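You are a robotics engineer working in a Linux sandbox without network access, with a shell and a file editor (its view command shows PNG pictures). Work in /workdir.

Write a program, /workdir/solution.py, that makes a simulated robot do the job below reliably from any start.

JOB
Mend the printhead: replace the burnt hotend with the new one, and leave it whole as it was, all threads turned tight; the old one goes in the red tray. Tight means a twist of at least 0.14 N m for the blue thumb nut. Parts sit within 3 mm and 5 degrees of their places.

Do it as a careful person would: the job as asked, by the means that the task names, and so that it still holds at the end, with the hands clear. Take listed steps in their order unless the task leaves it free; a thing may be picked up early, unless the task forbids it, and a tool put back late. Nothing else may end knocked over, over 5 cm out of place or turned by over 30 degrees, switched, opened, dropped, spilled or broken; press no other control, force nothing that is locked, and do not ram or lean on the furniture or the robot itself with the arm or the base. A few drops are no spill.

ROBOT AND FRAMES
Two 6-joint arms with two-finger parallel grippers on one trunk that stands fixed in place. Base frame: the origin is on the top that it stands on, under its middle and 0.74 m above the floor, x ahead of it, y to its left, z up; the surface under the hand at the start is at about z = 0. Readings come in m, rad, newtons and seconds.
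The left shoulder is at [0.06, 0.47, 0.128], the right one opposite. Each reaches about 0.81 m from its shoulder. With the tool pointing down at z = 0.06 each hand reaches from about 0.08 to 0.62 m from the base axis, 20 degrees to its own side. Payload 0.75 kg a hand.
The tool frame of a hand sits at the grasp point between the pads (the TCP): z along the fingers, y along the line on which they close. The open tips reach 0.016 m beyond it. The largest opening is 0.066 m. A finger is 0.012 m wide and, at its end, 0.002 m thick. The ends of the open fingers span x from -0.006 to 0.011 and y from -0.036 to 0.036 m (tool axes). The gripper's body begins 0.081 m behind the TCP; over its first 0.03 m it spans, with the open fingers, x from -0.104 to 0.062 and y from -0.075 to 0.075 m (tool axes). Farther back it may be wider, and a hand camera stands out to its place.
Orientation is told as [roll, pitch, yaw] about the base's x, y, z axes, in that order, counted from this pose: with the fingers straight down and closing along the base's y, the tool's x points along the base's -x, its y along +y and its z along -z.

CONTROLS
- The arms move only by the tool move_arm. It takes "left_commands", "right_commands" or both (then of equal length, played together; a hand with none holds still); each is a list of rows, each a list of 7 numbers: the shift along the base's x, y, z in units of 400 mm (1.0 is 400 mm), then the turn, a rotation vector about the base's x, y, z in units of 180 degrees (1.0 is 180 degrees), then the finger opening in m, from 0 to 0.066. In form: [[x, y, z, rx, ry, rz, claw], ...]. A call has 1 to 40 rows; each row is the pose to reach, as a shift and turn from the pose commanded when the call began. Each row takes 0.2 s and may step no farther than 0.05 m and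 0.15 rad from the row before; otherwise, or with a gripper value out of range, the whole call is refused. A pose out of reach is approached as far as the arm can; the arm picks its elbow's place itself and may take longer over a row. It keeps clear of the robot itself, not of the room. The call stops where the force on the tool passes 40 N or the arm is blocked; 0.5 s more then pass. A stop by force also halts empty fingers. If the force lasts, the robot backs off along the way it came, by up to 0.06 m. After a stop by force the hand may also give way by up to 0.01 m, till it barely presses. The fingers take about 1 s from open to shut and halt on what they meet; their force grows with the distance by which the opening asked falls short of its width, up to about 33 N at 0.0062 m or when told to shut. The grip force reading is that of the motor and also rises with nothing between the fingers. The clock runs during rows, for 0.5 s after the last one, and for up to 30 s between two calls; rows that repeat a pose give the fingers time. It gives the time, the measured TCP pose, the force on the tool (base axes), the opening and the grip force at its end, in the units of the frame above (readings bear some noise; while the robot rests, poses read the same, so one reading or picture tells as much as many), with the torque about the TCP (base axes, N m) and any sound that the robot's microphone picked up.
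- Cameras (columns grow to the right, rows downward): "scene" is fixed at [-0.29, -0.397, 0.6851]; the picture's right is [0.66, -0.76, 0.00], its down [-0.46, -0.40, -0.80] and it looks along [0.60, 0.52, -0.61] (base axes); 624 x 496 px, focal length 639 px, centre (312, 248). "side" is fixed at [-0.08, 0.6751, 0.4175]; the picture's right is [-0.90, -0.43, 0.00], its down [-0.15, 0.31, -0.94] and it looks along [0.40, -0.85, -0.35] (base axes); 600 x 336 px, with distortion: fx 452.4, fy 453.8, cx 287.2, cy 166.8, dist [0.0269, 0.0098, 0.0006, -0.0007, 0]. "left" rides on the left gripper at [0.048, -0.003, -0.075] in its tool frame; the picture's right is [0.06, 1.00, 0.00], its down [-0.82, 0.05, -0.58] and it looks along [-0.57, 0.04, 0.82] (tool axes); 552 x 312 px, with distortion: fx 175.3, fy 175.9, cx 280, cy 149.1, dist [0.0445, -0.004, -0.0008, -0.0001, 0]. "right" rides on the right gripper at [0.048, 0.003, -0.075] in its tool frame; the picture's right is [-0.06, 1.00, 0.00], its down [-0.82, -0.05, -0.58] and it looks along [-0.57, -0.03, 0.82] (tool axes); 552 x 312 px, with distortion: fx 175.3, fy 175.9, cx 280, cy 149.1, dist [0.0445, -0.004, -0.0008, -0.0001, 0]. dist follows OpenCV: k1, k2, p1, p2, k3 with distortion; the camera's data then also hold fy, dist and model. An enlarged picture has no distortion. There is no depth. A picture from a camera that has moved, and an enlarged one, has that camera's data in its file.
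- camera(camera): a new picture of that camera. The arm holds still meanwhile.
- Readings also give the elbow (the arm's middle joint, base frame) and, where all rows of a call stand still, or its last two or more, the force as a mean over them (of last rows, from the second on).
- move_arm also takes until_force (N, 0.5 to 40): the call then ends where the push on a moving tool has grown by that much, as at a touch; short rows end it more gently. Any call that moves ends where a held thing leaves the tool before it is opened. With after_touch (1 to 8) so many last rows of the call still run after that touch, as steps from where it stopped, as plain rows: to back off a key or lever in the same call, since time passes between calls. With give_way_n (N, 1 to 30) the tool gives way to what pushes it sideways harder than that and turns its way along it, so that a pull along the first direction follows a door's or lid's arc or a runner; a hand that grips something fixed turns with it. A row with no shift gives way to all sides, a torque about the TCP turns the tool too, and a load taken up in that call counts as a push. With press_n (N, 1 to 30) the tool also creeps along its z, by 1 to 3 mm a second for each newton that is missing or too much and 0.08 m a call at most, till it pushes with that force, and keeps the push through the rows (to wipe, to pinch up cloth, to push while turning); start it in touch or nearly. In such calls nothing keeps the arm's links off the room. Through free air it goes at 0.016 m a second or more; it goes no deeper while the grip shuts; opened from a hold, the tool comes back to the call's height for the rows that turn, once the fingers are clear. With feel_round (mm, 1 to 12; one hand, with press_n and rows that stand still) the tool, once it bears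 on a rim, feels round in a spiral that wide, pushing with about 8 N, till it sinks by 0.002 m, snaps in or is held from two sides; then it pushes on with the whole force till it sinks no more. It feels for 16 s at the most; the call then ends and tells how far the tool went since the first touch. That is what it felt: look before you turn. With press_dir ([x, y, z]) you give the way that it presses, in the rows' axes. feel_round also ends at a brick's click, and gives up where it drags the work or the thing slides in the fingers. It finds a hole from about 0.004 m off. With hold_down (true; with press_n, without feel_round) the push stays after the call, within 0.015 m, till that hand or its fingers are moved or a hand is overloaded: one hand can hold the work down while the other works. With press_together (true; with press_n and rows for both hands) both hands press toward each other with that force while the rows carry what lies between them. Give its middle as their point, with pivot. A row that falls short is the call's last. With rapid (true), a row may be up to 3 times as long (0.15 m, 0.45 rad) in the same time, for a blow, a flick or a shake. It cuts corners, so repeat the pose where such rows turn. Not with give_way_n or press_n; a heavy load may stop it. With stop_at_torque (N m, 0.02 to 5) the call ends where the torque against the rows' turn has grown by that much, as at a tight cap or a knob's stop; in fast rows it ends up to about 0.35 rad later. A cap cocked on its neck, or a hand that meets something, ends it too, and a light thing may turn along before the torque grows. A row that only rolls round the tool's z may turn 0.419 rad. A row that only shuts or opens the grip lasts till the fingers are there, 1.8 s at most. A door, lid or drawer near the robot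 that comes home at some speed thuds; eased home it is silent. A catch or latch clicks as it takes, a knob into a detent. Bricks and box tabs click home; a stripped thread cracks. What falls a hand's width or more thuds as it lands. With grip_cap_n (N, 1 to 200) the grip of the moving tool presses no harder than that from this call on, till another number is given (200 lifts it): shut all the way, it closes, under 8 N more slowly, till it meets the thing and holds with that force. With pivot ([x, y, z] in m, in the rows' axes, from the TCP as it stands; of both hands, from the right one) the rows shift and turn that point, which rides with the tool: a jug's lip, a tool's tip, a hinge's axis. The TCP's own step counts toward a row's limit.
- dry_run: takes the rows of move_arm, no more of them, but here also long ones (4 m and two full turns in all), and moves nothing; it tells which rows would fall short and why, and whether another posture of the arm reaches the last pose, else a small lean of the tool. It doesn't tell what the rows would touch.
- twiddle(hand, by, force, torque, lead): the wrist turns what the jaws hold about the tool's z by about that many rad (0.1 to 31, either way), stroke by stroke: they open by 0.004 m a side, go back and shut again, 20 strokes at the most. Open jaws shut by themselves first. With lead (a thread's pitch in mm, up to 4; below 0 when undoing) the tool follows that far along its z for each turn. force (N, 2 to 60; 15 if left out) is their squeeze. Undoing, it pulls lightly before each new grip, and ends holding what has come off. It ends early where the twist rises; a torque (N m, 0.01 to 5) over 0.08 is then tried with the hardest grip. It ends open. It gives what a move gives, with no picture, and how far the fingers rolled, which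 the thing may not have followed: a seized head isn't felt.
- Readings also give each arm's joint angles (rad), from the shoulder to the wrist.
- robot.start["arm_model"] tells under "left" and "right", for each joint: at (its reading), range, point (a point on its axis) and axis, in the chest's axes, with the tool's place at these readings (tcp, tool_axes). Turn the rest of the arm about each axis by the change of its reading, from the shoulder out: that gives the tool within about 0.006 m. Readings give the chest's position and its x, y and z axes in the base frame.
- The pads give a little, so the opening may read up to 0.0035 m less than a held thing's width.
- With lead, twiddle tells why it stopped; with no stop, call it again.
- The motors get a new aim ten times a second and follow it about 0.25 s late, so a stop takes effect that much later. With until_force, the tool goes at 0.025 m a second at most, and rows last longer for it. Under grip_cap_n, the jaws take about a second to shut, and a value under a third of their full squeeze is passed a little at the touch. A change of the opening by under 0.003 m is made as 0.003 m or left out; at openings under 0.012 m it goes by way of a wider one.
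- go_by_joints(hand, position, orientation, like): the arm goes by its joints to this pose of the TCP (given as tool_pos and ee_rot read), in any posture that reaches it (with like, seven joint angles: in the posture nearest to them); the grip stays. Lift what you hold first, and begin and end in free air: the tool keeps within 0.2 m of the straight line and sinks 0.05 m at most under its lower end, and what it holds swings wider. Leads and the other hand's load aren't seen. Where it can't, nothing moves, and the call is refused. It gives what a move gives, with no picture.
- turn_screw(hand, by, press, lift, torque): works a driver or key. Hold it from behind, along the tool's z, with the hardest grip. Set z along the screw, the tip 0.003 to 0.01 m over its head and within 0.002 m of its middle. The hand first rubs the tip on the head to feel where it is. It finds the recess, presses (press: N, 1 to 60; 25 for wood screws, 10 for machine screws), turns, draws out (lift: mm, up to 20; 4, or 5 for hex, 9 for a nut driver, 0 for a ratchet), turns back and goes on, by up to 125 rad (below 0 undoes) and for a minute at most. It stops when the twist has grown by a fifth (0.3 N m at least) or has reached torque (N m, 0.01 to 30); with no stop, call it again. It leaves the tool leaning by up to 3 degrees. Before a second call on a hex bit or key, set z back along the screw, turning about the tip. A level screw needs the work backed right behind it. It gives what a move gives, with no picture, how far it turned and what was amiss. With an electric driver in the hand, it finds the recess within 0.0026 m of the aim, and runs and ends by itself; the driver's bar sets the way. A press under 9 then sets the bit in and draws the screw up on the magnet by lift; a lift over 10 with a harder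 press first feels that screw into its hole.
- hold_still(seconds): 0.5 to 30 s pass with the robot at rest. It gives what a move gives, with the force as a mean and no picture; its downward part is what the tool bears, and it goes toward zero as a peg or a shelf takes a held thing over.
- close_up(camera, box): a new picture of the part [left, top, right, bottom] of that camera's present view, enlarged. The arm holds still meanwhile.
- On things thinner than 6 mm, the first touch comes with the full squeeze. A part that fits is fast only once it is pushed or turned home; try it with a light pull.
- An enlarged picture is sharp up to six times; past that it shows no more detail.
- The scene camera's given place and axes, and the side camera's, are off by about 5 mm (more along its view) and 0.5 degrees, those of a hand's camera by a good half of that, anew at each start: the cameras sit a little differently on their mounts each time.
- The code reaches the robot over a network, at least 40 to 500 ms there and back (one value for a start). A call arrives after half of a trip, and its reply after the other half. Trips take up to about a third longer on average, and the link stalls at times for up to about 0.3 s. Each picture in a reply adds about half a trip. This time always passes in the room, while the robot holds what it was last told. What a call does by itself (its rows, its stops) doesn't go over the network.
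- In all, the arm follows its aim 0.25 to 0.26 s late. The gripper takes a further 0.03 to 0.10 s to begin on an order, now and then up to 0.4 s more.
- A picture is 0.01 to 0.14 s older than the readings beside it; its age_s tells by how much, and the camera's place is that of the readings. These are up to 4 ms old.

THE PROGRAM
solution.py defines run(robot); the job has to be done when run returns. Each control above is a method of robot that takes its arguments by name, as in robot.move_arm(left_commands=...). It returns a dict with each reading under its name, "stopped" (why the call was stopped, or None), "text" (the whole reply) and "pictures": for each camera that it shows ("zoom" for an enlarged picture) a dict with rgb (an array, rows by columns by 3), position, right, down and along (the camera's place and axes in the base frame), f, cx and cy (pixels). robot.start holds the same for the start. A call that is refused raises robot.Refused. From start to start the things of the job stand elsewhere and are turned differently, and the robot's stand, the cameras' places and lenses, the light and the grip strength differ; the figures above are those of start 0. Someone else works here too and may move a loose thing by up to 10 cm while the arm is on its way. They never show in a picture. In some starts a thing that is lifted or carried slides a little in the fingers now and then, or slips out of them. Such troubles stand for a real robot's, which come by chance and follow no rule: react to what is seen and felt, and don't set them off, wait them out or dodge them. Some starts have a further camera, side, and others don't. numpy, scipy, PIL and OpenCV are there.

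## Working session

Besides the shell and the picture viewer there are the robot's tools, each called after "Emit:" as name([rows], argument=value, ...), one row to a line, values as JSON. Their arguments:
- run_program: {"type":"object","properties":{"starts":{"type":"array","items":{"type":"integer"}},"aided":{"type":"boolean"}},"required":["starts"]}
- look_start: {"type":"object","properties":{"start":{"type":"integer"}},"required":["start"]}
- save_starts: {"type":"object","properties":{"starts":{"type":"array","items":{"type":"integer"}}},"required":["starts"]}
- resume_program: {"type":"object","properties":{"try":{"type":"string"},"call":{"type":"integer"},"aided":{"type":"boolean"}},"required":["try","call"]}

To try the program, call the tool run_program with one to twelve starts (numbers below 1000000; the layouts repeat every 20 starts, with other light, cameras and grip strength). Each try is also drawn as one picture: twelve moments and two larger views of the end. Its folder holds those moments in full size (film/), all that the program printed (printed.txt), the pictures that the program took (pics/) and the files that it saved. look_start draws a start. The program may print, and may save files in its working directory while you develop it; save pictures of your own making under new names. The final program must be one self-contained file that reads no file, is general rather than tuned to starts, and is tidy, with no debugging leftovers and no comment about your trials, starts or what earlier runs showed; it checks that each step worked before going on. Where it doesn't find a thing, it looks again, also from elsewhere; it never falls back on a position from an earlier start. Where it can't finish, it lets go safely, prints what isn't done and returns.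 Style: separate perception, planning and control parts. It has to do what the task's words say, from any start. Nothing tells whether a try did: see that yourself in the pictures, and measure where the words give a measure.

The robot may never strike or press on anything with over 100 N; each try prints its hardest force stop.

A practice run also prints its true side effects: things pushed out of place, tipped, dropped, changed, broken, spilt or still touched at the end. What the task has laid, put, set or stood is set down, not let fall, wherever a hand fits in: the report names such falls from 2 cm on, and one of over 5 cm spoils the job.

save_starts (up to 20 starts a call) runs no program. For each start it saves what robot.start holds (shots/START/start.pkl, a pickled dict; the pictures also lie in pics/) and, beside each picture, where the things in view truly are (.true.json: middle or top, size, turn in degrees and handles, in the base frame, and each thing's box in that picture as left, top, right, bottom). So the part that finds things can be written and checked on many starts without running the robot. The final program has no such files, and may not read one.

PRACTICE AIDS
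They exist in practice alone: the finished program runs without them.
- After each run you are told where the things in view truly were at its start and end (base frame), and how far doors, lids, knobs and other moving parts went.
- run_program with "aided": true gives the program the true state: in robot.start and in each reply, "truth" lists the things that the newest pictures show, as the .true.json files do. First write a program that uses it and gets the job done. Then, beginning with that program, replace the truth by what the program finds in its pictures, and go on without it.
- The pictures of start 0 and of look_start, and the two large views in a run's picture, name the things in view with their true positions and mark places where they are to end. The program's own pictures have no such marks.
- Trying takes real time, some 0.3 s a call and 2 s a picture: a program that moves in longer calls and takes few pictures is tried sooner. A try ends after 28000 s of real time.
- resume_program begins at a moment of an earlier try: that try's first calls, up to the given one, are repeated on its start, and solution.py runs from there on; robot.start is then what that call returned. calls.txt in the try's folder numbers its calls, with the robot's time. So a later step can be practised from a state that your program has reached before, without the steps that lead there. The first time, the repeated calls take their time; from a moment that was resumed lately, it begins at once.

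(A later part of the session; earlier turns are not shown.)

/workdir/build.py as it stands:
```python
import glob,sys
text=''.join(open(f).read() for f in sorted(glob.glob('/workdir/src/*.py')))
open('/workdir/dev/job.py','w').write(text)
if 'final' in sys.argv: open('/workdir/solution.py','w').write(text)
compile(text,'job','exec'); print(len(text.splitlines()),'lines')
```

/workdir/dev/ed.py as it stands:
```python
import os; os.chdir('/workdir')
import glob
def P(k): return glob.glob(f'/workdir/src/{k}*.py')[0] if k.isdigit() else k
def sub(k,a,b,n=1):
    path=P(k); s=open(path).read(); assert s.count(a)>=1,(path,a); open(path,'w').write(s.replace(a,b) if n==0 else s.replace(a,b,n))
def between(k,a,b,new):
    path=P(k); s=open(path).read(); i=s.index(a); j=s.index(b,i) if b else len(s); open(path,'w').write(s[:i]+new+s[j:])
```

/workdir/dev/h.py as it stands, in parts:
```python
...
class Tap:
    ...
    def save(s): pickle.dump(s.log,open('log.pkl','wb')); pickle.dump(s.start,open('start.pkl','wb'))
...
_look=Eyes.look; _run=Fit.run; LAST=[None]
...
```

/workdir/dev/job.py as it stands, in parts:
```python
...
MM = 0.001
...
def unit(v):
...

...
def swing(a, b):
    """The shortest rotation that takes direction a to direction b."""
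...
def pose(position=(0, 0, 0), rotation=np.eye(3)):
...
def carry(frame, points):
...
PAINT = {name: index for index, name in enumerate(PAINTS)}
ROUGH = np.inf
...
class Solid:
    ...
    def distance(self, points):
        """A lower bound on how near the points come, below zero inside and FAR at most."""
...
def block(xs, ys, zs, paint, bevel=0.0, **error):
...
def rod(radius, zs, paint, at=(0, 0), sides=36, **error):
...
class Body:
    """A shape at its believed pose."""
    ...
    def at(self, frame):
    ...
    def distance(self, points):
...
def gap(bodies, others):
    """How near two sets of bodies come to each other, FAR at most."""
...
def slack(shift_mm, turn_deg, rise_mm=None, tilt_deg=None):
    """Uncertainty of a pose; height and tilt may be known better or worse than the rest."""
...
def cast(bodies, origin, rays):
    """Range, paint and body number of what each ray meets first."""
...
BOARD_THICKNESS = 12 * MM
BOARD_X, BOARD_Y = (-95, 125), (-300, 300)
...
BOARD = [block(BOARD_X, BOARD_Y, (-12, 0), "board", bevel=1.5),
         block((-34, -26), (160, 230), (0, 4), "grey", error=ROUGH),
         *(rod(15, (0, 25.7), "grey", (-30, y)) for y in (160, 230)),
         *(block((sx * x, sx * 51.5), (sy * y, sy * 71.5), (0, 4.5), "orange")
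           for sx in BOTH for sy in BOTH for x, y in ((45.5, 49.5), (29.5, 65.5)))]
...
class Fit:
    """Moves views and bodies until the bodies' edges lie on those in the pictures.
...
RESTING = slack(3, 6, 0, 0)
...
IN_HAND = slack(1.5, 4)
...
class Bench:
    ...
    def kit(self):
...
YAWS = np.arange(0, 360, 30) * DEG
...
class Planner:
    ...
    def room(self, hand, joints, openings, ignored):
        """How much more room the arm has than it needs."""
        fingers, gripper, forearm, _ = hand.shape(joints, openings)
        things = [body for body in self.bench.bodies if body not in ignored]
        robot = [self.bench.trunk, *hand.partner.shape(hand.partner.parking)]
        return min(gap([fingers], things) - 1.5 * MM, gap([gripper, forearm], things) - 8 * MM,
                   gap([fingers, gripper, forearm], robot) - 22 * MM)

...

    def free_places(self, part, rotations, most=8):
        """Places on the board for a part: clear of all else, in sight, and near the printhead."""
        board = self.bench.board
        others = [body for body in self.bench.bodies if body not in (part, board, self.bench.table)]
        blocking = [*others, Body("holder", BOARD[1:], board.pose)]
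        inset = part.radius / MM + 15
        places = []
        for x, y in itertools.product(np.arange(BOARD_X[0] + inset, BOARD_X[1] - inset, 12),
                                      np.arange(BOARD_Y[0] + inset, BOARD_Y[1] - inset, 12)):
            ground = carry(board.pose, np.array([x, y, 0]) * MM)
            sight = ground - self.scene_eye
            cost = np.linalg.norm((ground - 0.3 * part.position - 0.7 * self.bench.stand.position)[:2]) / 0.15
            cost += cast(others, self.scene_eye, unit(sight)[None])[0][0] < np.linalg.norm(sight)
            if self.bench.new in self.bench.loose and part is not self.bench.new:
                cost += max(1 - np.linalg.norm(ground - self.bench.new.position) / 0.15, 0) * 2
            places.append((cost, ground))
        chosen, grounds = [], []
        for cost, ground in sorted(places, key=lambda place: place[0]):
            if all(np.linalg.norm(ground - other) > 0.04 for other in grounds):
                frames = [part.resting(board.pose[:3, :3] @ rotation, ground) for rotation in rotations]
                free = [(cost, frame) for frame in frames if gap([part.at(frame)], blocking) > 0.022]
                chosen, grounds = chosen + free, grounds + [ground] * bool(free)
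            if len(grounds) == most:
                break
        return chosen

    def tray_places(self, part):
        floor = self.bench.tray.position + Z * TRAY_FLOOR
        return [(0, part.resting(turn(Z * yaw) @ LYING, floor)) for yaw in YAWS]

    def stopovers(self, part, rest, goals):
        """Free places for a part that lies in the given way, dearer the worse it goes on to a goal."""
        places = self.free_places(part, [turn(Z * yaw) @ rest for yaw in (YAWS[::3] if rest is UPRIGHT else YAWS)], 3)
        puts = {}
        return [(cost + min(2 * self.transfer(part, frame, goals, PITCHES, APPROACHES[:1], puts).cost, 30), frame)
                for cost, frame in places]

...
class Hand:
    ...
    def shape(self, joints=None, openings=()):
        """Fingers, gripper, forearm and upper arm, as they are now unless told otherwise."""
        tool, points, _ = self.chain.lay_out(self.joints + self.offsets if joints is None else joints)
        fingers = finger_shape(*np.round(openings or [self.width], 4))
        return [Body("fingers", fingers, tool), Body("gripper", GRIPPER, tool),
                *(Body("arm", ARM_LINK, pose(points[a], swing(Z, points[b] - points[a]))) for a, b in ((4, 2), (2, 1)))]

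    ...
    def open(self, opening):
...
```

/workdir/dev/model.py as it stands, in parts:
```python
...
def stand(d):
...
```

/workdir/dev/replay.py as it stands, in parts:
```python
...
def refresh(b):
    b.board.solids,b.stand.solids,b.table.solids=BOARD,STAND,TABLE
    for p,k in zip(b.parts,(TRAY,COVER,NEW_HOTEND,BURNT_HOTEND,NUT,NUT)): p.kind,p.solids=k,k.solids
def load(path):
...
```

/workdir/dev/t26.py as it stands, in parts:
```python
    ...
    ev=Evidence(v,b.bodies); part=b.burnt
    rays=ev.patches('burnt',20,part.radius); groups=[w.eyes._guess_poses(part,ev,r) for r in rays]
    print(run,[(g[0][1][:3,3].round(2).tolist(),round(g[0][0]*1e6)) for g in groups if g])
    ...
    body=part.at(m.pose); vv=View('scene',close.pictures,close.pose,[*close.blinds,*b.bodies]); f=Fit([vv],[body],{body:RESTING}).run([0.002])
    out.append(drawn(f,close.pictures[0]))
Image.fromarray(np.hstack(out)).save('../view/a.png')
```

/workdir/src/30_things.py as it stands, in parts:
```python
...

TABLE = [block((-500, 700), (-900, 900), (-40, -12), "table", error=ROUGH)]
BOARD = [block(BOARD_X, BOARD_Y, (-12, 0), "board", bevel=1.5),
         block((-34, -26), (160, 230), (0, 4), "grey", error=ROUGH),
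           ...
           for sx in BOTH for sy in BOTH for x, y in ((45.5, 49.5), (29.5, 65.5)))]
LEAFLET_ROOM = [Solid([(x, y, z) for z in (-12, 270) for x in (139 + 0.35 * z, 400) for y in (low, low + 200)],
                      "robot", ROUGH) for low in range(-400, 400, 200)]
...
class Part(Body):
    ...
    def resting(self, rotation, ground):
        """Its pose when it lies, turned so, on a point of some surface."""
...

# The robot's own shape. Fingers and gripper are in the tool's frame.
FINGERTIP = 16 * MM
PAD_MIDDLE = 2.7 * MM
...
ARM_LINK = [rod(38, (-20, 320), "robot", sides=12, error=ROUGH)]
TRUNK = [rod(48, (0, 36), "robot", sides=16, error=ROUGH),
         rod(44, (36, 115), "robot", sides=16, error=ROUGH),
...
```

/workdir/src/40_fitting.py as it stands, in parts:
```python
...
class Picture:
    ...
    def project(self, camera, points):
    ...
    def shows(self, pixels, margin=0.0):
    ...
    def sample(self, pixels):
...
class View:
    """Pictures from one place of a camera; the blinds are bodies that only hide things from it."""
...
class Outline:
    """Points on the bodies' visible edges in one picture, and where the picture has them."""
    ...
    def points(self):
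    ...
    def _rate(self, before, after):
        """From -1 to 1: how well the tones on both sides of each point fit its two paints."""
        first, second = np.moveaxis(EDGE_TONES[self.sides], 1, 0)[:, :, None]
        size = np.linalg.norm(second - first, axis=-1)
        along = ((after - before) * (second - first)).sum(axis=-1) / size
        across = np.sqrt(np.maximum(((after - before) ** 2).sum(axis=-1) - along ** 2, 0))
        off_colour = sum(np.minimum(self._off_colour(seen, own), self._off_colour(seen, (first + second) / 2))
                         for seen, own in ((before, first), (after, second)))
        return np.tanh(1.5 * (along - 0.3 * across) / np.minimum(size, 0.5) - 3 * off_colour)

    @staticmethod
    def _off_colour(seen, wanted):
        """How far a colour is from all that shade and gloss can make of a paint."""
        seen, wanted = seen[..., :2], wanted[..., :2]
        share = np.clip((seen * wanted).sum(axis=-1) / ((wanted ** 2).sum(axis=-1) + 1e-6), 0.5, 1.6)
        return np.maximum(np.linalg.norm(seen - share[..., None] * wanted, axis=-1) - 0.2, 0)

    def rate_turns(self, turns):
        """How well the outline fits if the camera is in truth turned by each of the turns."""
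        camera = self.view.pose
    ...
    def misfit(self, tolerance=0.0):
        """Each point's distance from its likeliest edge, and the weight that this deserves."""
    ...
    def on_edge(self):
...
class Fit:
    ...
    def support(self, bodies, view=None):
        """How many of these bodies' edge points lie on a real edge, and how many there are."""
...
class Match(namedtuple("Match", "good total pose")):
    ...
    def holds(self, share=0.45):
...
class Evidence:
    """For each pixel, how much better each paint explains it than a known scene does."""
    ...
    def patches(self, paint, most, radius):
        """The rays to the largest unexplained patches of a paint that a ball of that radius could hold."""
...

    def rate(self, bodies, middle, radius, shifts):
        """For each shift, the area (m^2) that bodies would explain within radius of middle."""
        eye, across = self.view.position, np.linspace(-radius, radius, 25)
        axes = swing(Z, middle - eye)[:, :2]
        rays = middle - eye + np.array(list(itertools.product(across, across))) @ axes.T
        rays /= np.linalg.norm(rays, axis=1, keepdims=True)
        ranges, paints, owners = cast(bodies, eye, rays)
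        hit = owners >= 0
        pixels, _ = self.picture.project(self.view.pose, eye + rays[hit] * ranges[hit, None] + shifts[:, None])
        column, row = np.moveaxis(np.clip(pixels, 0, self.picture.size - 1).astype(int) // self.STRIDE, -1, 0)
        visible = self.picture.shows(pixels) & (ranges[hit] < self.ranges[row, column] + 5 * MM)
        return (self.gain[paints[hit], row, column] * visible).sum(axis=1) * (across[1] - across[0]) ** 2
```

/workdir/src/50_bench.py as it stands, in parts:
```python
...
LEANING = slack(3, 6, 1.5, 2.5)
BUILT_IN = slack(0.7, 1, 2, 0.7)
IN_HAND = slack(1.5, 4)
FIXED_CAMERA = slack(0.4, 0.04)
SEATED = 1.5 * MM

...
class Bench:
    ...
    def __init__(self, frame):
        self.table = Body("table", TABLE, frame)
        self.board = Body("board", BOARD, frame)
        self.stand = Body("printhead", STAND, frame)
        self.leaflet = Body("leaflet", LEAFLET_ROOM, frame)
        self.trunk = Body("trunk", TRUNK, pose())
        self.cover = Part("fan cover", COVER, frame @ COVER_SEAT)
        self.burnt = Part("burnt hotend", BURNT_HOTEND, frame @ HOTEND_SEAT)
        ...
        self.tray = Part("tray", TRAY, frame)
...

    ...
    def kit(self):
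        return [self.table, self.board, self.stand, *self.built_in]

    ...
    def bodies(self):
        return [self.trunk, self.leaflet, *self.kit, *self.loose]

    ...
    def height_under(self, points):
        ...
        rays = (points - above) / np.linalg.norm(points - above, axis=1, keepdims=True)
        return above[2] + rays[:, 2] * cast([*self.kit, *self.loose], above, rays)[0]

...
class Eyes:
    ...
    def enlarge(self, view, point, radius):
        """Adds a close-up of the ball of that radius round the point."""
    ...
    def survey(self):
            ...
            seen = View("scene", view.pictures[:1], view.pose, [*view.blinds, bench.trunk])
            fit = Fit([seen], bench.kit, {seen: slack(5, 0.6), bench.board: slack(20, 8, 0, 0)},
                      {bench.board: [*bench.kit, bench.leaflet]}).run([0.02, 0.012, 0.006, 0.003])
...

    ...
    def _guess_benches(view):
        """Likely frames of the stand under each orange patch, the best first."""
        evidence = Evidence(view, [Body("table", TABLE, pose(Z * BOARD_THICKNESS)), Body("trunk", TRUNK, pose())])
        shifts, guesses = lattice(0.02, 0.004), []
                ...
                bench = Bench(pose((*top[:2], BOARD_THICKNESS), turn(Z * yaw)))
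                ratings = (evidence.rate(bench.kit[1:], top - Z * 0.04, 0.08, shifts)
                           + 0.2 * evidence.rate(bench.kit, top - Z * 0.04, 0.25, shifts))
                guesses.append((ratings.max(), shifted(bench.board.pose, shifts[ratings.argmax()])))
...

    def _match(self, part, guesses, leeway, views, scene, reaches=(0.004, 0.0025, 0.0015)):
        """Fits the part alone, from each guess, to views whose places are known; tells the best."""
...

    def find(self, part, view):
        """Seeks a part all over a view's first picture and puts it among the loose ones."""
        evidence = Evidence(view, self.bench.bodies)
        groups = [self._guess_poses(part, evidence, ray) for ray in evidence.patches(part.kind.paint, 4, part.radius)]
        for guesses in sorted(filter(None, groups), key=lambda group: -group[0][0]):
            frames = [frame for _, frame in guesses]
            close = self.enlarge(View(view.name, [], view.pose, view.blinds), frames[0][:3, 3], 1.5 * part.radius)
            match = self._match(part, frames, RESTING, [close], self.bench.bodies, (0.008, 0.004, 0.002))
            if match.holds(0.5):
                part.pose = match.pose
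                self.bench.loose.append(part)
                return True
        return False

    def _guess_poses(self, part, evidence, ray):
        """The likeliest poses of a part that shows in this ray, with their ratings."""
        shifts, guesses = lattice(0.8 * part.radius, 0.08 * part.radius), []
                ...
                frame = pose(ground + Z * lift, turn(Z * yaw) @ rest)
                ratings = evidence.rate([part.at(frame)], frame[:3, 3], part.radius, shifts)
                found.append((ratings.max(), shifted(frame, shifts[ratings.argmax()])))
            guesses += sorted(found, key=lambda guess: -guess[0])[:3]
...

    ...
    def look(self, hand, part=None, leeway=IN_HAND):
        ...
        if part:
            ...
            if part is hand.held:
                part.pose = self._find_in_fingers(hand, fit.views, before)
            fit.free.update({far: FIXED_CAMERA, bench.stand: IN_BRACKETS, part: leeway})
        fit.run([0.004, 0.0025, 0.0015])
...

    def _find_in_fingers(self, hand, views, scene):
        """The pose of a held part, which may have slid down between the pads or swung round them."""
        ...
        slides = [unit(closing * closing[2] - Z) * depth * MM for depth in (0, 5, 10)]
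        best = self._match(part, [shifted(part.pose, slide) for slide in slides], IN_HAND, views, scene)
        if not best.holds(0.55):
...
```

```bash
cd /workdir; cp -r src src_028; cat > dev/e1.py <<'EOF'
from ed import *
# --- things
sub('30','''TABLE = [block((-500, 700), (-900, 900), (-40, -12), "table", error=ROUGH)]
''','')
sub('30','''LEAFLET_ROOM =''','''BOARD_EDGES = [*(block((x, x + 0.1), BOARD_Y, (-12, 20), "board") for x in BOARD_X),
               *(block(BOARD_X, (y, y + 0.1), (-12, 20), "board") for y in BOARD_Y)]
LEAFLET_ROOM =''')
sub('30','''# The robot's own shape. Fingers and gripper are in the tool's frame.
''','''# The robot's own shape and its table. Fingers and gripper are in the tool's frame.
''')
sub('30','''TRUNK = [''','''PEDESTAL = [rod(104, (0, 22), "robot", sides=12, error=ROUGH), rod(68, (22, 130), "robot", sides=12, error=ROUGH)]
TABLE = [block((-80, 650), (-650, 650), (-30, 0), "table", error=ROUGH)]
TRUNK = [''')
# --- fitting
between('40','    def rate(self, bodies, middle',None,'''    def rate(self, bodies, middle, radius, shifts, paint="nothing"):
        """For each shift, the area (m^2) that bodies would explain within radius of middle.

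        What is left of the paint round about counts against them.
        """
        eye, across = self.view.position, np.linspace(-radius, radius, 25)
        axes = swing(Z, middle - eye)[:, :2]
        rays = middle - eye + np.array(list(itertools.product(across, across))) @ axes.T
        rays /= np.linalg.norm(rays, axis=1, keepdims=True)
        ranges, paints, owners = cast(bodies, eye, rays)
        hit = owners >= 0
        ranges[~hit], paints[~hit] = np.linalg.norm(middle - eye), PAINT[paint]
        pixels, _ = self.picture.project(self.view.pose, eye + rays * ranges[:, None] + shifts[:, None])
        column, row = np.moveaxis(np.clip(pixels, 0, self.picture.size - 1).astype(int) // self.STRIDE, -1, 0)
        gain = self.gain[paints, row, column] * self.picture.shows(pixels)
        explained = gain * (hit & (ranges < self.ranges[row, column] + 5 * MM))
        left_over = np.maximum(gain, 0) * ~hit * (paint != "nothing")
        return (explained - 0.5 * left_over).sum(axis=1) * (across[1] - across[0]) ** 2
''')
# --- bench
sub('50','Body("table", TABLE, frame)','Body("table", TABLE, pose())')
sub('50','''        return [self.table, self.board, self.stand, *self.built_in]''','''        return [self.board, self.stand, *self.built_in]''')
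sub('50','[self.trunk, self.leaflet, *self.kit, *self.loose]','[self.table, self.trunk, self.leaflet, *self.kit, *self.loose]')
sub('50','cast([*self.kit, *self.loose], above, rays)','cast([self.table, *self.kit, *self.loose], above, rays)')
sub('50','fit = Fit([seen], bench.kit, {','fit = Fit([seen], [bench.table, *bench.kit], {')
sub('50','Body("table", TABLE, pose(Z * BOARD_THICKNESS))','Body("table", TABLE, pose())')
sub('50','evidence.rate(bench.kit[1:], top','evidence.rate(bench.kit, top')
sub('50','0.2 * evidence.rate(bench.kit, top','0.2 * evidence.rate([bench.table, *bench.kit], top')
between('50','    def find(self, part, view)','    def _guess_poses','''    def find(self, part, view):
        """Seeks a part all over a view's first picture and puts it among the loose ones."""
        evidence = Evidence(view, self.bench.bodies)
        groups = [self._guess_poses(part, evidence, ray) for ray in evidence.patches(part.kind.paint, 10, part.radius)]
        for guesses in sorted(filter(None, groups), key=lambda group: -group[0][0])[:4]:
            frames = [frame for _, frame in guesses]
            close = self.enlarge(View(view.name, [], view.pose, view.blinds), frames[0][:3, 3], 1.5 * part.radius)
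            for leeway, share in ((RESTING, 0.5), (PROPPED, 0.6)):
                match = self._match(part, frames, leeway, [close], self.bench.bodies, (0.008, 0.004, 0.002))
                if match.holds(share):
                    part.pose = match.pose
                    self.bench.loose.append(part)
                    return True
        return False

''')
sub('50','part.radius, shifts)\n','part.radius, shifts, part.kind.paint)\n')
sub('50','BUILT_IN = slack','PROPPED = slack(3, 6, 2, 12)\nBUILT_IN = slack')
sub('50','IN_HAND = slack(1.5, 4)\n','IN_HAND = slack(1.5, 4)\nSLIDING = slack(0.3, 3, 2.5)\n')
sub('50','''                part.pose = self._find_in_fingers(hand, fit.views, before)
''','''                seen_twice = len(Outline(far, far.pictures[0], [part], set(before) - {part})) > 15
                leeway = leeway if seen_twice else SLIDING
                part.pose = self._find_in_fingers(hand, fit.views, before, leeway)
''')
sub('50','def _find_in_fingers(self, hand, views, scene)','def _find_in_fingers(self, hand, views, scene, leeway)')
sub('50','for slide in slides], IN_HAND, views, scene)','for slide in slides], leeway, views, scene)')
# --- hand
sub('70','''        """Fingers, gripper, forearm and upper arm, as they are now unless told otherwise."""''','''        """Fingers, gripper, forearm, upper arm and pedestal, as they are now unless told otherwise."""''')
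sub('70','''for a, b in ((4, 2), (2, 1)))]''','''for a, b in ((4, 2), (2, 1))),
                Body("pedestal", PEDESTAL, pose(points[0] * [1, 1, 0]))]''')
sub('60','fingers, gripper, forearm, _ = hand.shape','fingers, gripper, forearm, _, pedestal = hand.shape')
sub('60','robot = [self.bench.trunk, *hand','robot = [self.bench.trunk, pedestal, *hand')
between('60','    def free_places','    def tray_places','''    def free_places(self, part, rotations, most=8):
        """Places for a part on the board or before it: clear of all else, in sight, and near the printhead."""
        bench, board = self.bench, self.bench.board
        others = [body for body in bench.bodies if body not in (part, board, bench.table)]
        blocking = [*others, Body("fittings", [*BOARD[1:], *BOARD_EDGES], board.pose)]
        spots = []
        for x, y in itertools.product(np.arange(BOARD_X[0] - 90, BOARD_X[1], 12), np.arange(*BOARD_Y, 12)):
            before_board = x < BOARD_X[0]
            ground = carry(board.pose, np.array([x, y, 0]) * MM - Z * BOARD_THICKNESS * before_board)
            sight = ground - self.scene_eye
            cost = np.linalg.norm((ground - 0.3 * part.position - 0.7 * bench.stand.position)[:2]) / 0.15
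            cost += 0.3 * before_board + (cast(others, self.scene_eye, unit(sight)[None])[0][0] < np.linalg.norm(sight))
            if bench.new in bench.loose and part is not bench.new:
                cost += max(1 - np.linalg.norm(ground - bench.new.position) / 0.15, 0) * 2
            if min(body.distance([ground + Z * 4 * MM]) for body in blocking) > 0.02:
                spots += [(cost, ground, 0.022), (cost + 1, ground, 0.012)]
        chosen, grounds = [], []
        for cost, ground, room in sorted(spots, key=lambda spot: spot[0]):
            if len(grounds) < most and all(np.linalg.norm(ground - other) > 0.04 for other in grounds):
                frames = [part.resting(board.pose[:3, :3] @ rotation, ground) for rotation in rotations]
                free = [(cost, frame) for frame in frames if gap([part.at(frame)], blocking) > room]
                chosen, grounds = chosen + free, grounds + [ground] * bool(free)
        return chosen

''')
sub('60','else YAWS)], 3)','else YAWS)])')
EOF
cd dev; python3 e1.py; cd ..; python3 build.py; cd dev; sed -i 's/b.board.solids,b.stand.solids,b.table.solids=BOARD,STAND,TABLE/b.board.solids,b.stand.solids,b.table.solids=BOARD,STAND,TABLE; b.table.pose=pose()/' replay.py; sed -i "s/rays=ev.patches('burnt',20/rays=ev.patches('burnt',10/" t26.py; time python3 t26.py; time python3 t24.py
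```

```text
1878 lines
028_start7 [([0.27, 0.21, 0.02], 14), ([0.22, -0.13, 0.03], 98), ([0.27, 0.19, 0.02], 31)]
(70, 113) [ 220.  -129.7   26.9]
028_start12 [([0.27, -0.18, 0.03], 246), ([0.33, 0.16, 0.02], 103), ([-0.04, 0.54, 0.01], 144)]
(42, 121) [ 274.3 -180.8   26.9]
028_start13 [([0.22, -0.18, 0.03], 218), ([0.28, 0.14, 0.02], 83), ([0.25, -0.31, 0.01], 9), ([-0.07, 0.43, 0.01], 156)]
(69, 156) [ 224.4 -178.2   26.9]
028_start4 [('tra', '[ -14.3 -205.4    0.3]'), ('new', '[-62.2 105.4  10.8] z['), ('thu', '[   4.8 -103.7    5.9]'), ('thu', '[ 76.8 171.4   6.3] z[')] 0.05028134782646553
[(np.float64(1.3), '[-149.2  -24.2    2.3]'), (np.float64(1.4), '[-149.   -72.2    2.3]'), (np.float64(1.5), '[-173.3   11.7    2.2]'), (np.float64(1.6), '[-148.9 -120.2    2.4]'), (np.float64(1.6), '[ 54.  240.4  14.6] z['), (np.float64(1.8), '[-185.4   59.7    2.1]'), (np.float64(1.8), '[  67.1 -107.5   14.9]'), (np.float64(2.1), '[-185.6  107.7    2.1]'), (np.float64(2.1), '[-185.6  107.7    2.1]')]
(np.float64(3.1917770750306564), <job.Hand object at 0x7f9c87954410>) (np.float64(1.3988546660494918), <job.Hand object at 0x7f9c87954410>)
028_start5 [('tra', '[ -15.8 -205.5    0.1]'), ('new', '[-11.1 124.   11.4] z['), ('thu', '[ 89.2 -10.4   6.6] z['), ('thu', '[ 90.2 230.1   6.8] z[')] 0.05028134782646553
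[(np.float64(1.6), '[-149.6 -131.8    2.4]'), (np.float64(1.8), '[  66.5 -108.8   14.9]'), (np.float64(1.9), '[-149.8 -179.8    2.3]'), (np.float64(2.0), '[ 67.6 155.2  15.2] z['), (np.float64(2.1), '[-150.  -227.8    2.2]'), (np.float64(2.1), '[-184.1  204.3    2.7]'), (np.float64(2.1), '[-184.1  204.3    2.7]'), (np.float64(2.1), '[-185.9 -203.6    2.2]'), (np.float64(2.1), '[-185.9 -203.6    2.2]'), (np.float64(2.2), '[-137.1  -11.9    2.5]')]
(np.float64(3.3149380996747126), <job.Hand object at 0x7f9c87955590>) (np.float64(1.3583574780967946), <job.Hand object at 0x7f9c87955590>)
[('tra', '[ -16.6 -205.3    0.7] z[-0.2  0.  57.3]'), ('new', '[-54.6 176.5  11.5] z[49.6 28.7  0.1]'), ('thu', '[   3.6 -104.1    6.8] z[-0.6  0.3 57.3]'), ('thu', '[ 76.7 111.6   7.7] z[ 0.1 -0.6 57.3]'), ('fan', '[ 54.1 220.3  15.2] z[-0.1 -0.2 57.3]'), ('bur', '[ -15.8 -205.7   15.1] z[ -0.8 -57.3   0. ]')]
(np.float64(3.881698573274231), <job.Hand object at 0x7f9ca0ba68b0>) (np.float64(3.881698573274231), <job.Hand object at 0x7f9ca0ba68b0>)
[(np.float64(12.7), '[-17.1 108.   11.6] z['), (np.float64(30.8), '[90.5 -0.4 11.9] z[ 0.'), (np.float64(31.1), '[-137.3   48.4   -0.8]'), (np.float64(31.2), '[-137.1   96.4   -0.8]'), (np.float64(31.2), '[-137.4    0.4   -0.8]'), (np.float64(31.2), '[ 90.2 -96.4  11.9] z[')]
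real	0m18.544s
user	0m18.807s
sys	0m0.209s

real	0m25.339s
user	0m25.374s
sys	0m0.087s
```

View /workdir/view/a.png

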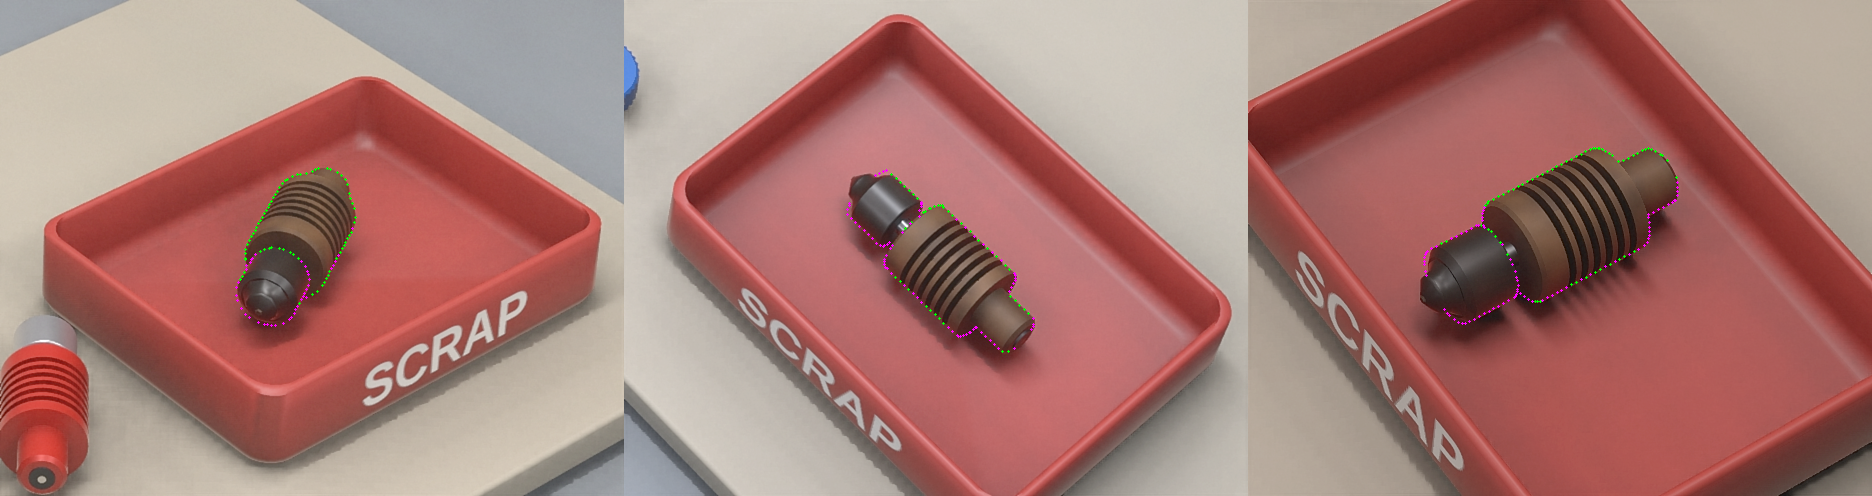

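```bash
cd /workdir; cat > dev/reg.py <<'EOF'
"""reg.py tag step : replay every step-th look of runs 028+, store results; reg.py a b : compare"""
from replay import *
import glob,collections
from multiprocessing import Pool
def one(p):
    try:
        e,hand,part,leeway=load(p); b=e.bench; bad=0
        try: h._look(e,hand,part,leeway)
        except Trouble: bad=1
        f=h.LAST[0]
        if not part: return None
        t=[t for t in CUR().lasttruth or [] if part.name.split()[-1] in t['name'] and part.name.split()[0] in t['name']]
        st=CUR().truth.get('printhead')
        d=None
        if t and st: d=min(((part.position-b.stand.position)-(np.array(x['centre'])-[*st['centre'][:2],0.012]) for x in t),key=np.linalg.norm)/MM
        state='held' if part is hand.held else 'in' if part in b.built_in else 'loose'
        return p,part.name,state,bad,f.support([part]),f.support([b.board,b.stand],f.views[0]),d,f.support([part],f.views[-1])[1]
    except Exception as x: return None
CUR=h.current
def show(tag):
    R=pickle.load(open(f'/tmp/reg_{tag}.pkl','rb')); G=collections.defaultdict(list)
    for r in R: G[r[1],r[2]+('1' if r[2]=='held' and r[7]<=15 else '')].append(r)
    for k in sorted(G):
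        g=G[k]; s=np.array([r[4][0]/max(r[4][1],1) for r in g]); d=np.array([r[6] for r in g if r[6] is not None and not r[3]])
        print(f'{tag} {k[0]:13s}{k[1]:6s} n{len(g):3d} bad {sum(r[3] for r in g)} sup {np.percentile(s,5):.2f} {np.median(s):.2f} rms',np.sqrt((d**2).mean(0)).round(2).tolist(),'mean z',d[:,2].mean().round(2))
    print('bench',np.percentile([r[5][0]/max(r[5][1],1) for r in R],[1,5,50]).round(2).tolist())
if __name__=='__main__':
    tag=sys.argv[1]
    if len(sys.argv)>2:
        files=sorted(glob.glob(f'../runs/{sys.argv[3] if len(sys.argv)>3 else "028"}_*/looks/*.pkl'))[::int(sys.argv[2])]
        with Pool(2) as P: R=[r for r in P.map(one,files,4) if r]
        pickle.dump(R,open(f'/tmp/reg_{tag}.pkl','wb'))
    show(tag)
EOF
cd dev; export OMP_NUM_THREADS=1 OPENBLAS_NUM_THREADS=1; time python3 reg.py a 2
```

```text
a burnt hotend held   n 12 bad 0 sup 0.58 0.74 rms [0.55, 0.64, 0.51] mean z -0.02
a burnt hotend in     n  6 bad 0 sup 0.72 0.85 rms [0.07, 0.22, 0.78] mean z 0.77
a burnt hotend loose  n  4 bad 2 sup 0.05 0.38 rms [0.6, 1.02, 0.49] mean z -0.48
a fan cover    held   n 21 bad 0 sup 0.84 0.92 rms [0.56, 0.37, 0.41] mean z -0.26
a fan cover    held1  n  3 bad 0 sup 0.86 0.86 rms [0.79, 0.36, 0.58] mean z -0.3
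a fan cover    in     n  8 bad 0 sup 0.92 0.96 rms [0.12, 0.18, 0.63] mean z -0.62
a fan cover    loose  n  6 bad 0 sup 0.81 0.89 rms [0.68, 0.48, 0.7] mean z -0.69
a new hotend   held   n 28 bad 0 sup 0.88 0.96 rms [0.45, 0.58, 0.49] mean z 0.27
a new hotend   held1  n  4 bad 0 sup 0.38 0.72 rms [0.74, 1.3, 0.55] mean z 0.01
a new hotend   in     n  1 bad 0 sup 0.98 0.98 rms [0.14, 0.26, 0.8] mean z 0.8
a new hotend   loose  n 12 bad 0 sup 0.82 0.98 rms [0.66, 2.89, 0.65] mean z -0.54
a thumb nut    held   n 39 bad 0 sup 0.81 0.94 rms [0.51, 0.52, 0.93] mean z -0.36
a thumb nut    held1  n 38 bad 0 sup 0.82 0.92 rms [0.47, 0.61, 0.92] mean z 0.08
a thumb nut    in     n121 bad 1 sup 0.88 0.95 rms [0.25, 0.36, 0.74] mean z 0.57
a thumb nut    loose  n 16 bad 0 sup 0.87 0.98 rms [0.63, 0.49, 0.61] mean z -0.39
bench [0.63, 0.84, 0.94]
real	1m24.456s
user	2m46.015s
sys	0m0.950s
```

```bash
cd /workdir; cat > dev/e2.py <<'EOF'
from ed import *
between('40','        size = np.linalg.norm(second - first, axis=-1)','    @staticmethod\n    def _off_colour','''        step, wanted = after - before, second - first
        colourful = np.linalg.norm(wanted[..., :2], axis=-1) > 0.3
        agreement = np.maximum(self._agreement(step, wanted),
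                               self._agreement(step[..., :2], wanted[..., :2]) * colourful)
        off_colour = sum(np.minimum(self._off_colour(seen, own), self._off_colour(seen, (first + second) / 2))
                         for seen, own in ((before, first), (after, second)))
        return np.tanh(1.5 * agreement - 3 * off_colour)

    @staticmethod
    def _agreement(step, wanted):
        size = np.linalg.norm(wanted, axis=-1) + 1e-6
        along = (step * wanted).sum(axis=-1) / size
        across = np.sqrt(np.maximum((step ** 2).sum(axis=-1) - along ** 2, 0))
        return (along - 0.3 * across) / np.minimum(size, 0.5)

''')
sub('40','''        """From -1 to 1: how well the tones on both sides of each point fit its two paints."""''','''        """Up to 1: how well the tones on both sides of each point fit its two paints.

        Where these differ in colour, that is enough, since a shadow may undo the step in brightness.
        """''')
EOF
cd dev; python3 e2.py; cd ..; python3 build.py; cd dev; export OMP_NUM_THREADS=1 OPENBLAS_NUM_THREADS=1; python3 t26.py; python3 reg.py b 2;  python3 replay.py -o ../runs/028_start13/looks/0374.pkl; cd ..; python3 - <<'EOF'
from PIL import Image
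a=Image.open('view/a.png'); b=Image.open('view/r0374.jpg'); c=Image.new('RGB',(a.width,a.height+b.height)); c.paste(a,(0,0)); c.paste(b,(0,a.height)); c.save('view/a.png')
EOF
```

```text
1889 lines
028_start7 [([0.27, 0.21, 0.02], 14), ([0.22, -0.13, 0.03], 98), ([0.27, 0.19, 0.02], 31)]
(72, 113) [ 220.  -129.7   26.9]
028_start12 [([0.27, -0.18, 0.03], 246), ([0.33, 0.16, 0.02], 103), ([-0.04, 0.54, 0.01], 144)]
(55, 120) [ 274.4 -180.8   26.9]
028_start13 [([0.22, -0.18, 0.03], 218), ([0.28, 0.14, 0.02], 83), ([0.25, -0.31, 0.01], 9), ([-0.07, 0.43, 0.01], 156)]
(72, 156) [ 224.4 -178.1   26.9]
b burnt hotend held   n 12 bad 0 sup 0.60 0.75 rms [0.55, 0.64, 0.49] mean z -0.01
b burnt hotend in     n  6 bad 0 sup 0.71 0.85 rms [0.07, 0.22, 0.78] mean z 0.77
b burnt hotend loose  n  4 bad 1 sup 0.09 0.51 rms [0.93, 1.13, 0.39] mean z -0.38
b fan cover    held   n 21 bad 0 sup 0.84 0.94 rms [0.56, 0.38, 0.41] mean z -0.26
b fan cover    held1  n  3 bad 0 sup 0.91 0.92 rms [0.8, 0.36, 0.59] mean z -0.3
b fan cover    in     n  8 bad 0 sup 0.94 0.96 rms [0.12, 0.18, 0.63] mean z -0.62
b fan cover    loose  n  6 bad 0 sup 0.82 0.93 rms [0.68, 0.48, 0.71] mean z -0.7
b new hotend   held   n 28 bad 0 sup 0.91 0.97 rms [0.44, 0.58, 0.49] mean z 0.27
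b new hotend   held1  n  4 bad 0 sup 0.38 0.73 rms [0.73, 1.31, 0.55] mean z 0.02
b new hotend   in     n  1 bad 0 sup 0.99 0.99 rms [0.13, 0.25, 0.8] mean z 0.8
b new hotend   loose  n 12 bad 0 sup 0.83 0.99 rms [0.66, 2.91, 0.64] mean z -0.53
b thumb nut    held   n 39 bad 0 sup 0.84 0.95 rms [0.49, 0.51, 0.96] mean z -0.34
b thumb nut    held1  n 38 bad 0 sup 0.82 0.93 rms [0.46, 0.62, 0.93] mean z 0.06
b thumb nut    in     n121 bad 1 sup 0.88 0.95 rms [0.25, 0.35, 0.72] mean z 0.55
b thumb nut    loose  n 16 bad 0 sup 0.87 0.98 rms [0.64, 0.49, 0.62] mean z -0.39
bench [0.65, 0.84, 0.94]
028_start13/0374 (34, 36) corr 4.1 | new hotend [(73, 108), (24, 33)] [-206.4 220. -2.2] z[-10.2 -56.4 -1.4] T[-207 211 -1] y-10 t90 0.4s 
```

View /workdir/view/a.png

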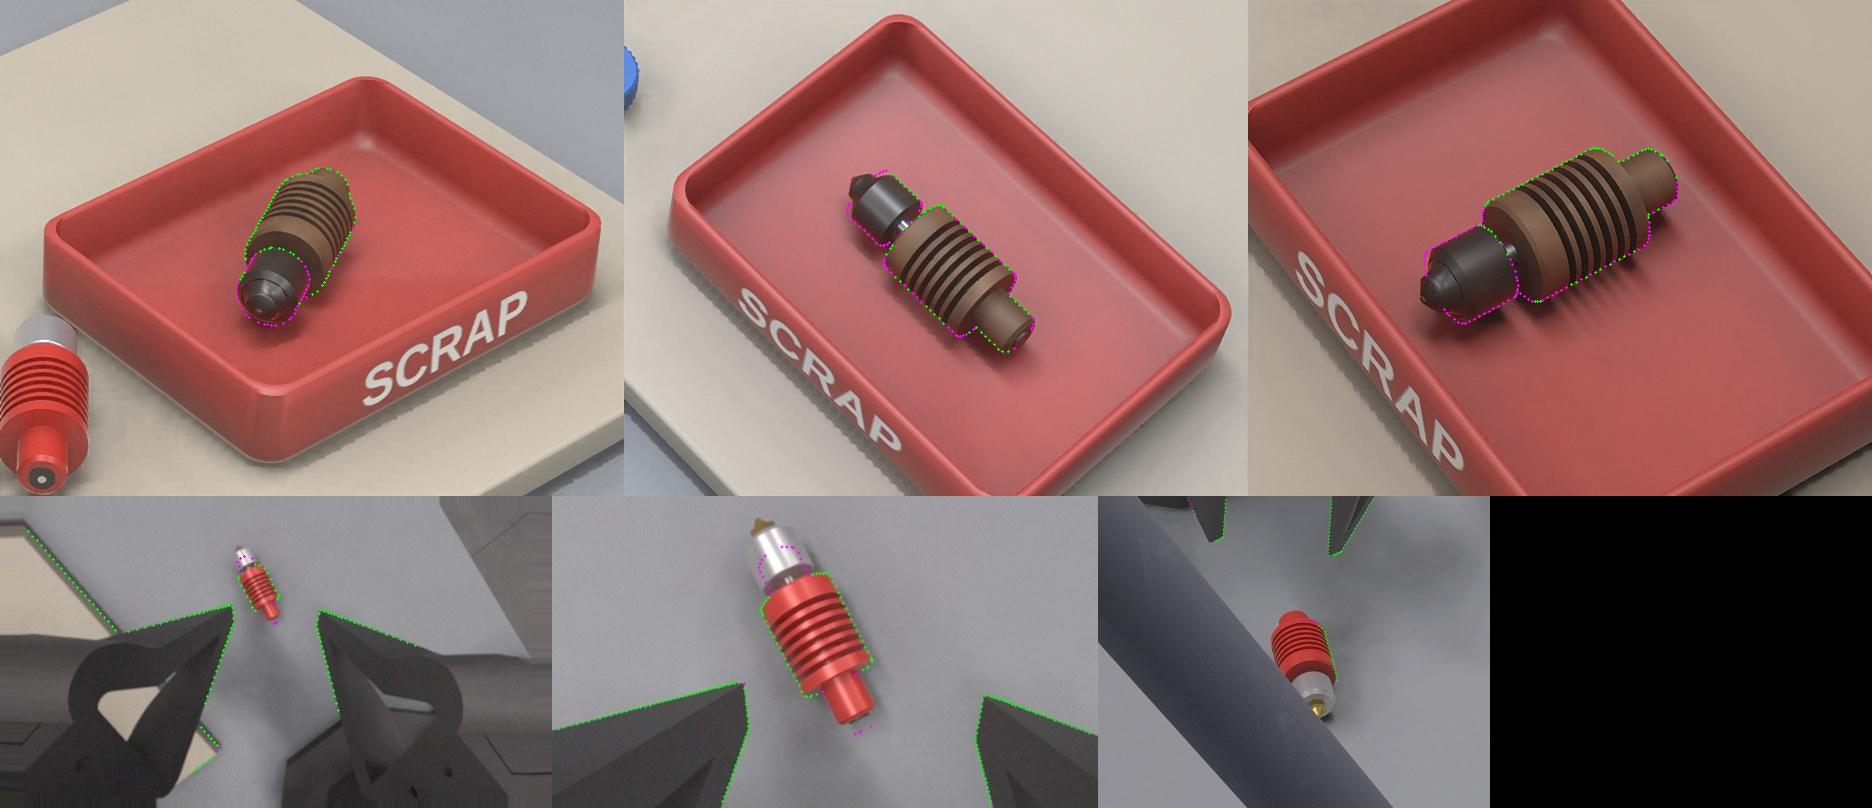

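```bash
cd /workdir/dev; sed -e 's/RESTING/PROPPED/g' -e "s/out.append(drawn(f,close.pictures\[0\]))/uv=close.pictures[0].project(close.pose,m.pose[:3,3])[0].astype(int); out.append(cv2.resize(drawn(f,close.pictures[0])[uv[1]-120:uv[1]+120,uv[0]-150:uv[0]+150],None,fx=2,fy=2,interpolation=cv2.INTER_CUBIC)); print(m.pose[:3,2]*57.3)/" t26.py > t28.py; python3 t28.py | grep -v 028_; grep -h "burnt hotend" ../runs/028_start{7,12,13}/log.txt | grep -E "^ *(28[3-9]|29[0-6]) " | grep look | sed -E 's/ +/ /g' | cut -c1-170
```

```text
(73, 114) [ 218.6 -128.3   28.3]
[ 27.9 -50.   -0.3]
(66, 119) [ 274.7 -181.4   26.5]
[ -6.1 -55.8  11.3]
(79, 157) [ 224.  -178.4   27.5]
[57.3  0.5 -1.2]
 283 384 look r bench (13, 30) corr 0.3 | burnt hotend [(58, 78), (61, 89)] at [ -15.8 -205.2 21.2] z[ 29.1 -49.4 -0.1] T[ -16 -205 22] y-174 t90 tool [-5.9 -0. 16.4] w20
 287 387 look r bench (20, 27) corr 0.8 | burnt hotend [(53, 77), (41, 86)] at [ -14.8 -205. 14.4] z[ 28.8 -49.6 -0.4] T[ -15 -205 15] y-21 t90 tool [-5.9 -0. 16.4] w20.4
 292 391 look r bench (118, 122) corr 0.8 | burnt hotend [(4, 134), (3, 114)] at [ -15.1 -205. 14.4] z[ 28.7 -49.6 -0.4] T[ -9 -201 15] y29 t90 tool [13.6 -0.7 43.6] w34.
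 287 403 look r bench (67, 67) corr 1.1 | burnt hotend [(82, 127), (38, 66)] at [ -15.9 -205.3 22.8] z[ -0.5 -57.3 2.2] T[ -15 -204 23] y-7 t92 tool [ 8.7 0. 16.6] w20.5 
 291 407 look r bench (52, 52) corr 1.5 | burnt hotend [(69, 123), (29, 71)] at [ -14.5 -203.8 16.2] z[ -0.2 -57.3 1.2] T[ -14 -202 16] y-17 t95 tool [ 8.8 -0. 17.3] w20.
 296 415 look r bench (62, 62) corr 2.5 | burnt hotend [(33, 147), (7, 81)] at [ -14.5 -203.8 16.2] z[ -0.2 -57.3 1.2] T[ -15 -202 15] y0 t90 tool [-14.8 0.8 37. ] w34.6 
 287 449 look r bench (175, 184) corr 0.2 | burnt hotend [(7, 131), (6, 137)] at [ -15.5 -204.8 14.7] z[57.3 -0.2 0. ] T[ -15 -199 15] y90 t90 tool [15.9 -1.2 40.2] w34.5
```

View /workdir/view/a.png

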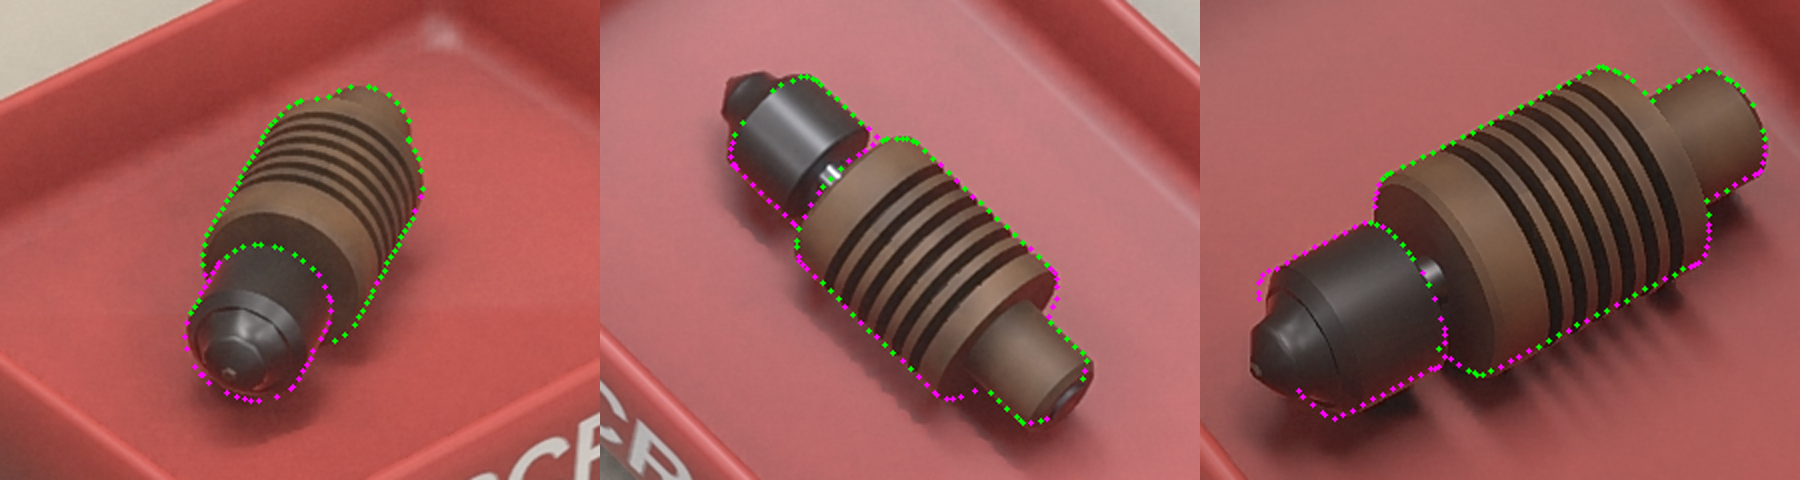

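```bash
cd /workdir/dev; cat >> t28.py <<'EOF'
o=f.outlines[0]; gaps,tr=o.misfit(); bad=np.flatnonzero(~o.on_edge()); names=list(PAINTS)
for i in bad[::7]:
    c=[o.picture.sample((o.pixels[i]+k*o.normals[i])[None,None])[0,0].round().astype(int).tolist() for k in (-4,-1.5,1.5,4)]
    print(o.pixels[i].round(),[names[k] for k in o.sides[i]],c,(o.rating[i]*10).round().astype(int),o.slope[i].round().astype(int))
EOF
python3 t28.py | tail -12
```

```text
[57.3  0.5 -1.2]
[263. 258.] ['black', 'steel'] [[32, 26, 24], [31, 24, 22], [31, 22, 19], [30, 21, 19]] [ 0  0  0  0  0  0  0  0 -1 -1 -2 -3 -3 -3 -4 -4 -5 -5 -5] [1 1 2 1 0 0 1 5 4 2 1 1 1 4 4 3 2 3 2]
[240. 311.] ['tray', 'black'] [[16, 10, 9], [39, 11, 10], [56, 14, 12], [44, 12, 11]] [  4   4   3   1  -2  -7  -9 -10  -9  -9  -8  -5  -2   0   0   0   1   2   3] [ 4  3  2  1  1  4 13 33 36  9 13 13  8  5  4  4  2  2  2]
[211. 322.] ['tray', 'black'] [[43, 14, 12], [42, 13, 12], [43, 13, 12], [49, 16, 14]] [-4 -4 -4 -4 -3 -3 -3 -4 -4 -4 -5 -5 -5 -5 -4 -2  0  0 -1] [ 2  2  1  0  1  1  0  1  1  0  1  4  6  2 11  6  2  1  2]
[183. 248.] ['black', 'tray'] [[58, 19, 17], [82, 26, 23], [145, 65, 63], [146, 64, 61]] [ 1  2  3  4  4  2 -1 -6 -8 -7 -4 -1 -2 -3 -3 -3 -3 -3 -3] [ 3  5  6  7  8 11 19 40 66 59 25  4  2  1  1  1  2  1  1]
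[217. 231.] ['black', 'tray'] [[46, 26, 22], [66, 24, 21], [150, 68, 66], [152, 67, 64]] [ 2  2  3  3  5  6  7  7  5 -2 -4 -1 -2 -3 -3 -3 -3 -3 -3] [ 2  2  2  3  5  9 14 28 65 86 47  7  2  1  1  1  2  1  1]
[266. 297.] ['black', 'tray'] [[47, 13, 12], [58, 15, 13], [51, 16, 15], [39, 14, 13]] [ 3  3  2  2  2  1 -2 -5 -8 -9 -9 -8 -7 -4  0  1  1  0 -1] [ 4  3  3  3  5  6  9 11 10  5 18 16  6  2  5  5  5  6  6]
[300. 297.] ['tray', 'burnt'] [[28, 11, 11], [44, 13, 12], [50, 13, 11], [46, 15, 12]] [ 2  2  2  2 -1 -4 -8 -9 -9 -6 -1  5  6  5  4  3  2  2  2] [ 4  4  3  2  2  4  9 24 19  4  7  5  4  2  2  2  1  2  3]
[380. 253.] ['tray', 'burnt'] [[33, 12, 11], [27, 9, 8], [41, 12, 11], [51, 16, 14]] [ 0  0  1  1  1  1  1 -1 -4 -5 -5 -3  0  2  3  4  4  5  5] [ 2  1  1  4  5  5  4  6  3  9 13 12  7  1  3  6  9 11 11]
[280. 299.] ['burnt', 'tray'] [[29, 11, 10], [28, 11, 10], [20, 9, 9], [24, 10, 10]] [ 0  0  1  1  1  1  0 -2 -4 -4 -3  1  3  5  5  6  5  3  2] [ 1  1  0  1  1  1  1  1  5  7  3  2  4  5  5  6  8 12 16]
[234. 211.] ['burnt', 'tray'] [[51, 19, 15], [87, 35, 31], [146, 68, 66], [148, 68, 65]] [1 1 1 1 3 4 4 3 1 2 2 2 1 0 0 0 0 0 0] [ 2  1  1  1  1  4 20 69 92 49  8  2  1  1  0  1  0  0  1]
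[427. 185.] ['burnt', 'tray'] [[59, 34, 23], [57, 31, 22], [63, 25, 20], [125, 64, 62]] [ 0  0  1  1  1  1  1  2  5  7  6  4  2  2  1  1  0 -1 -1] [ 1  1  2  3  2  2  3  3  4  7 17 60 72 34  4  4  2  3  4]
```

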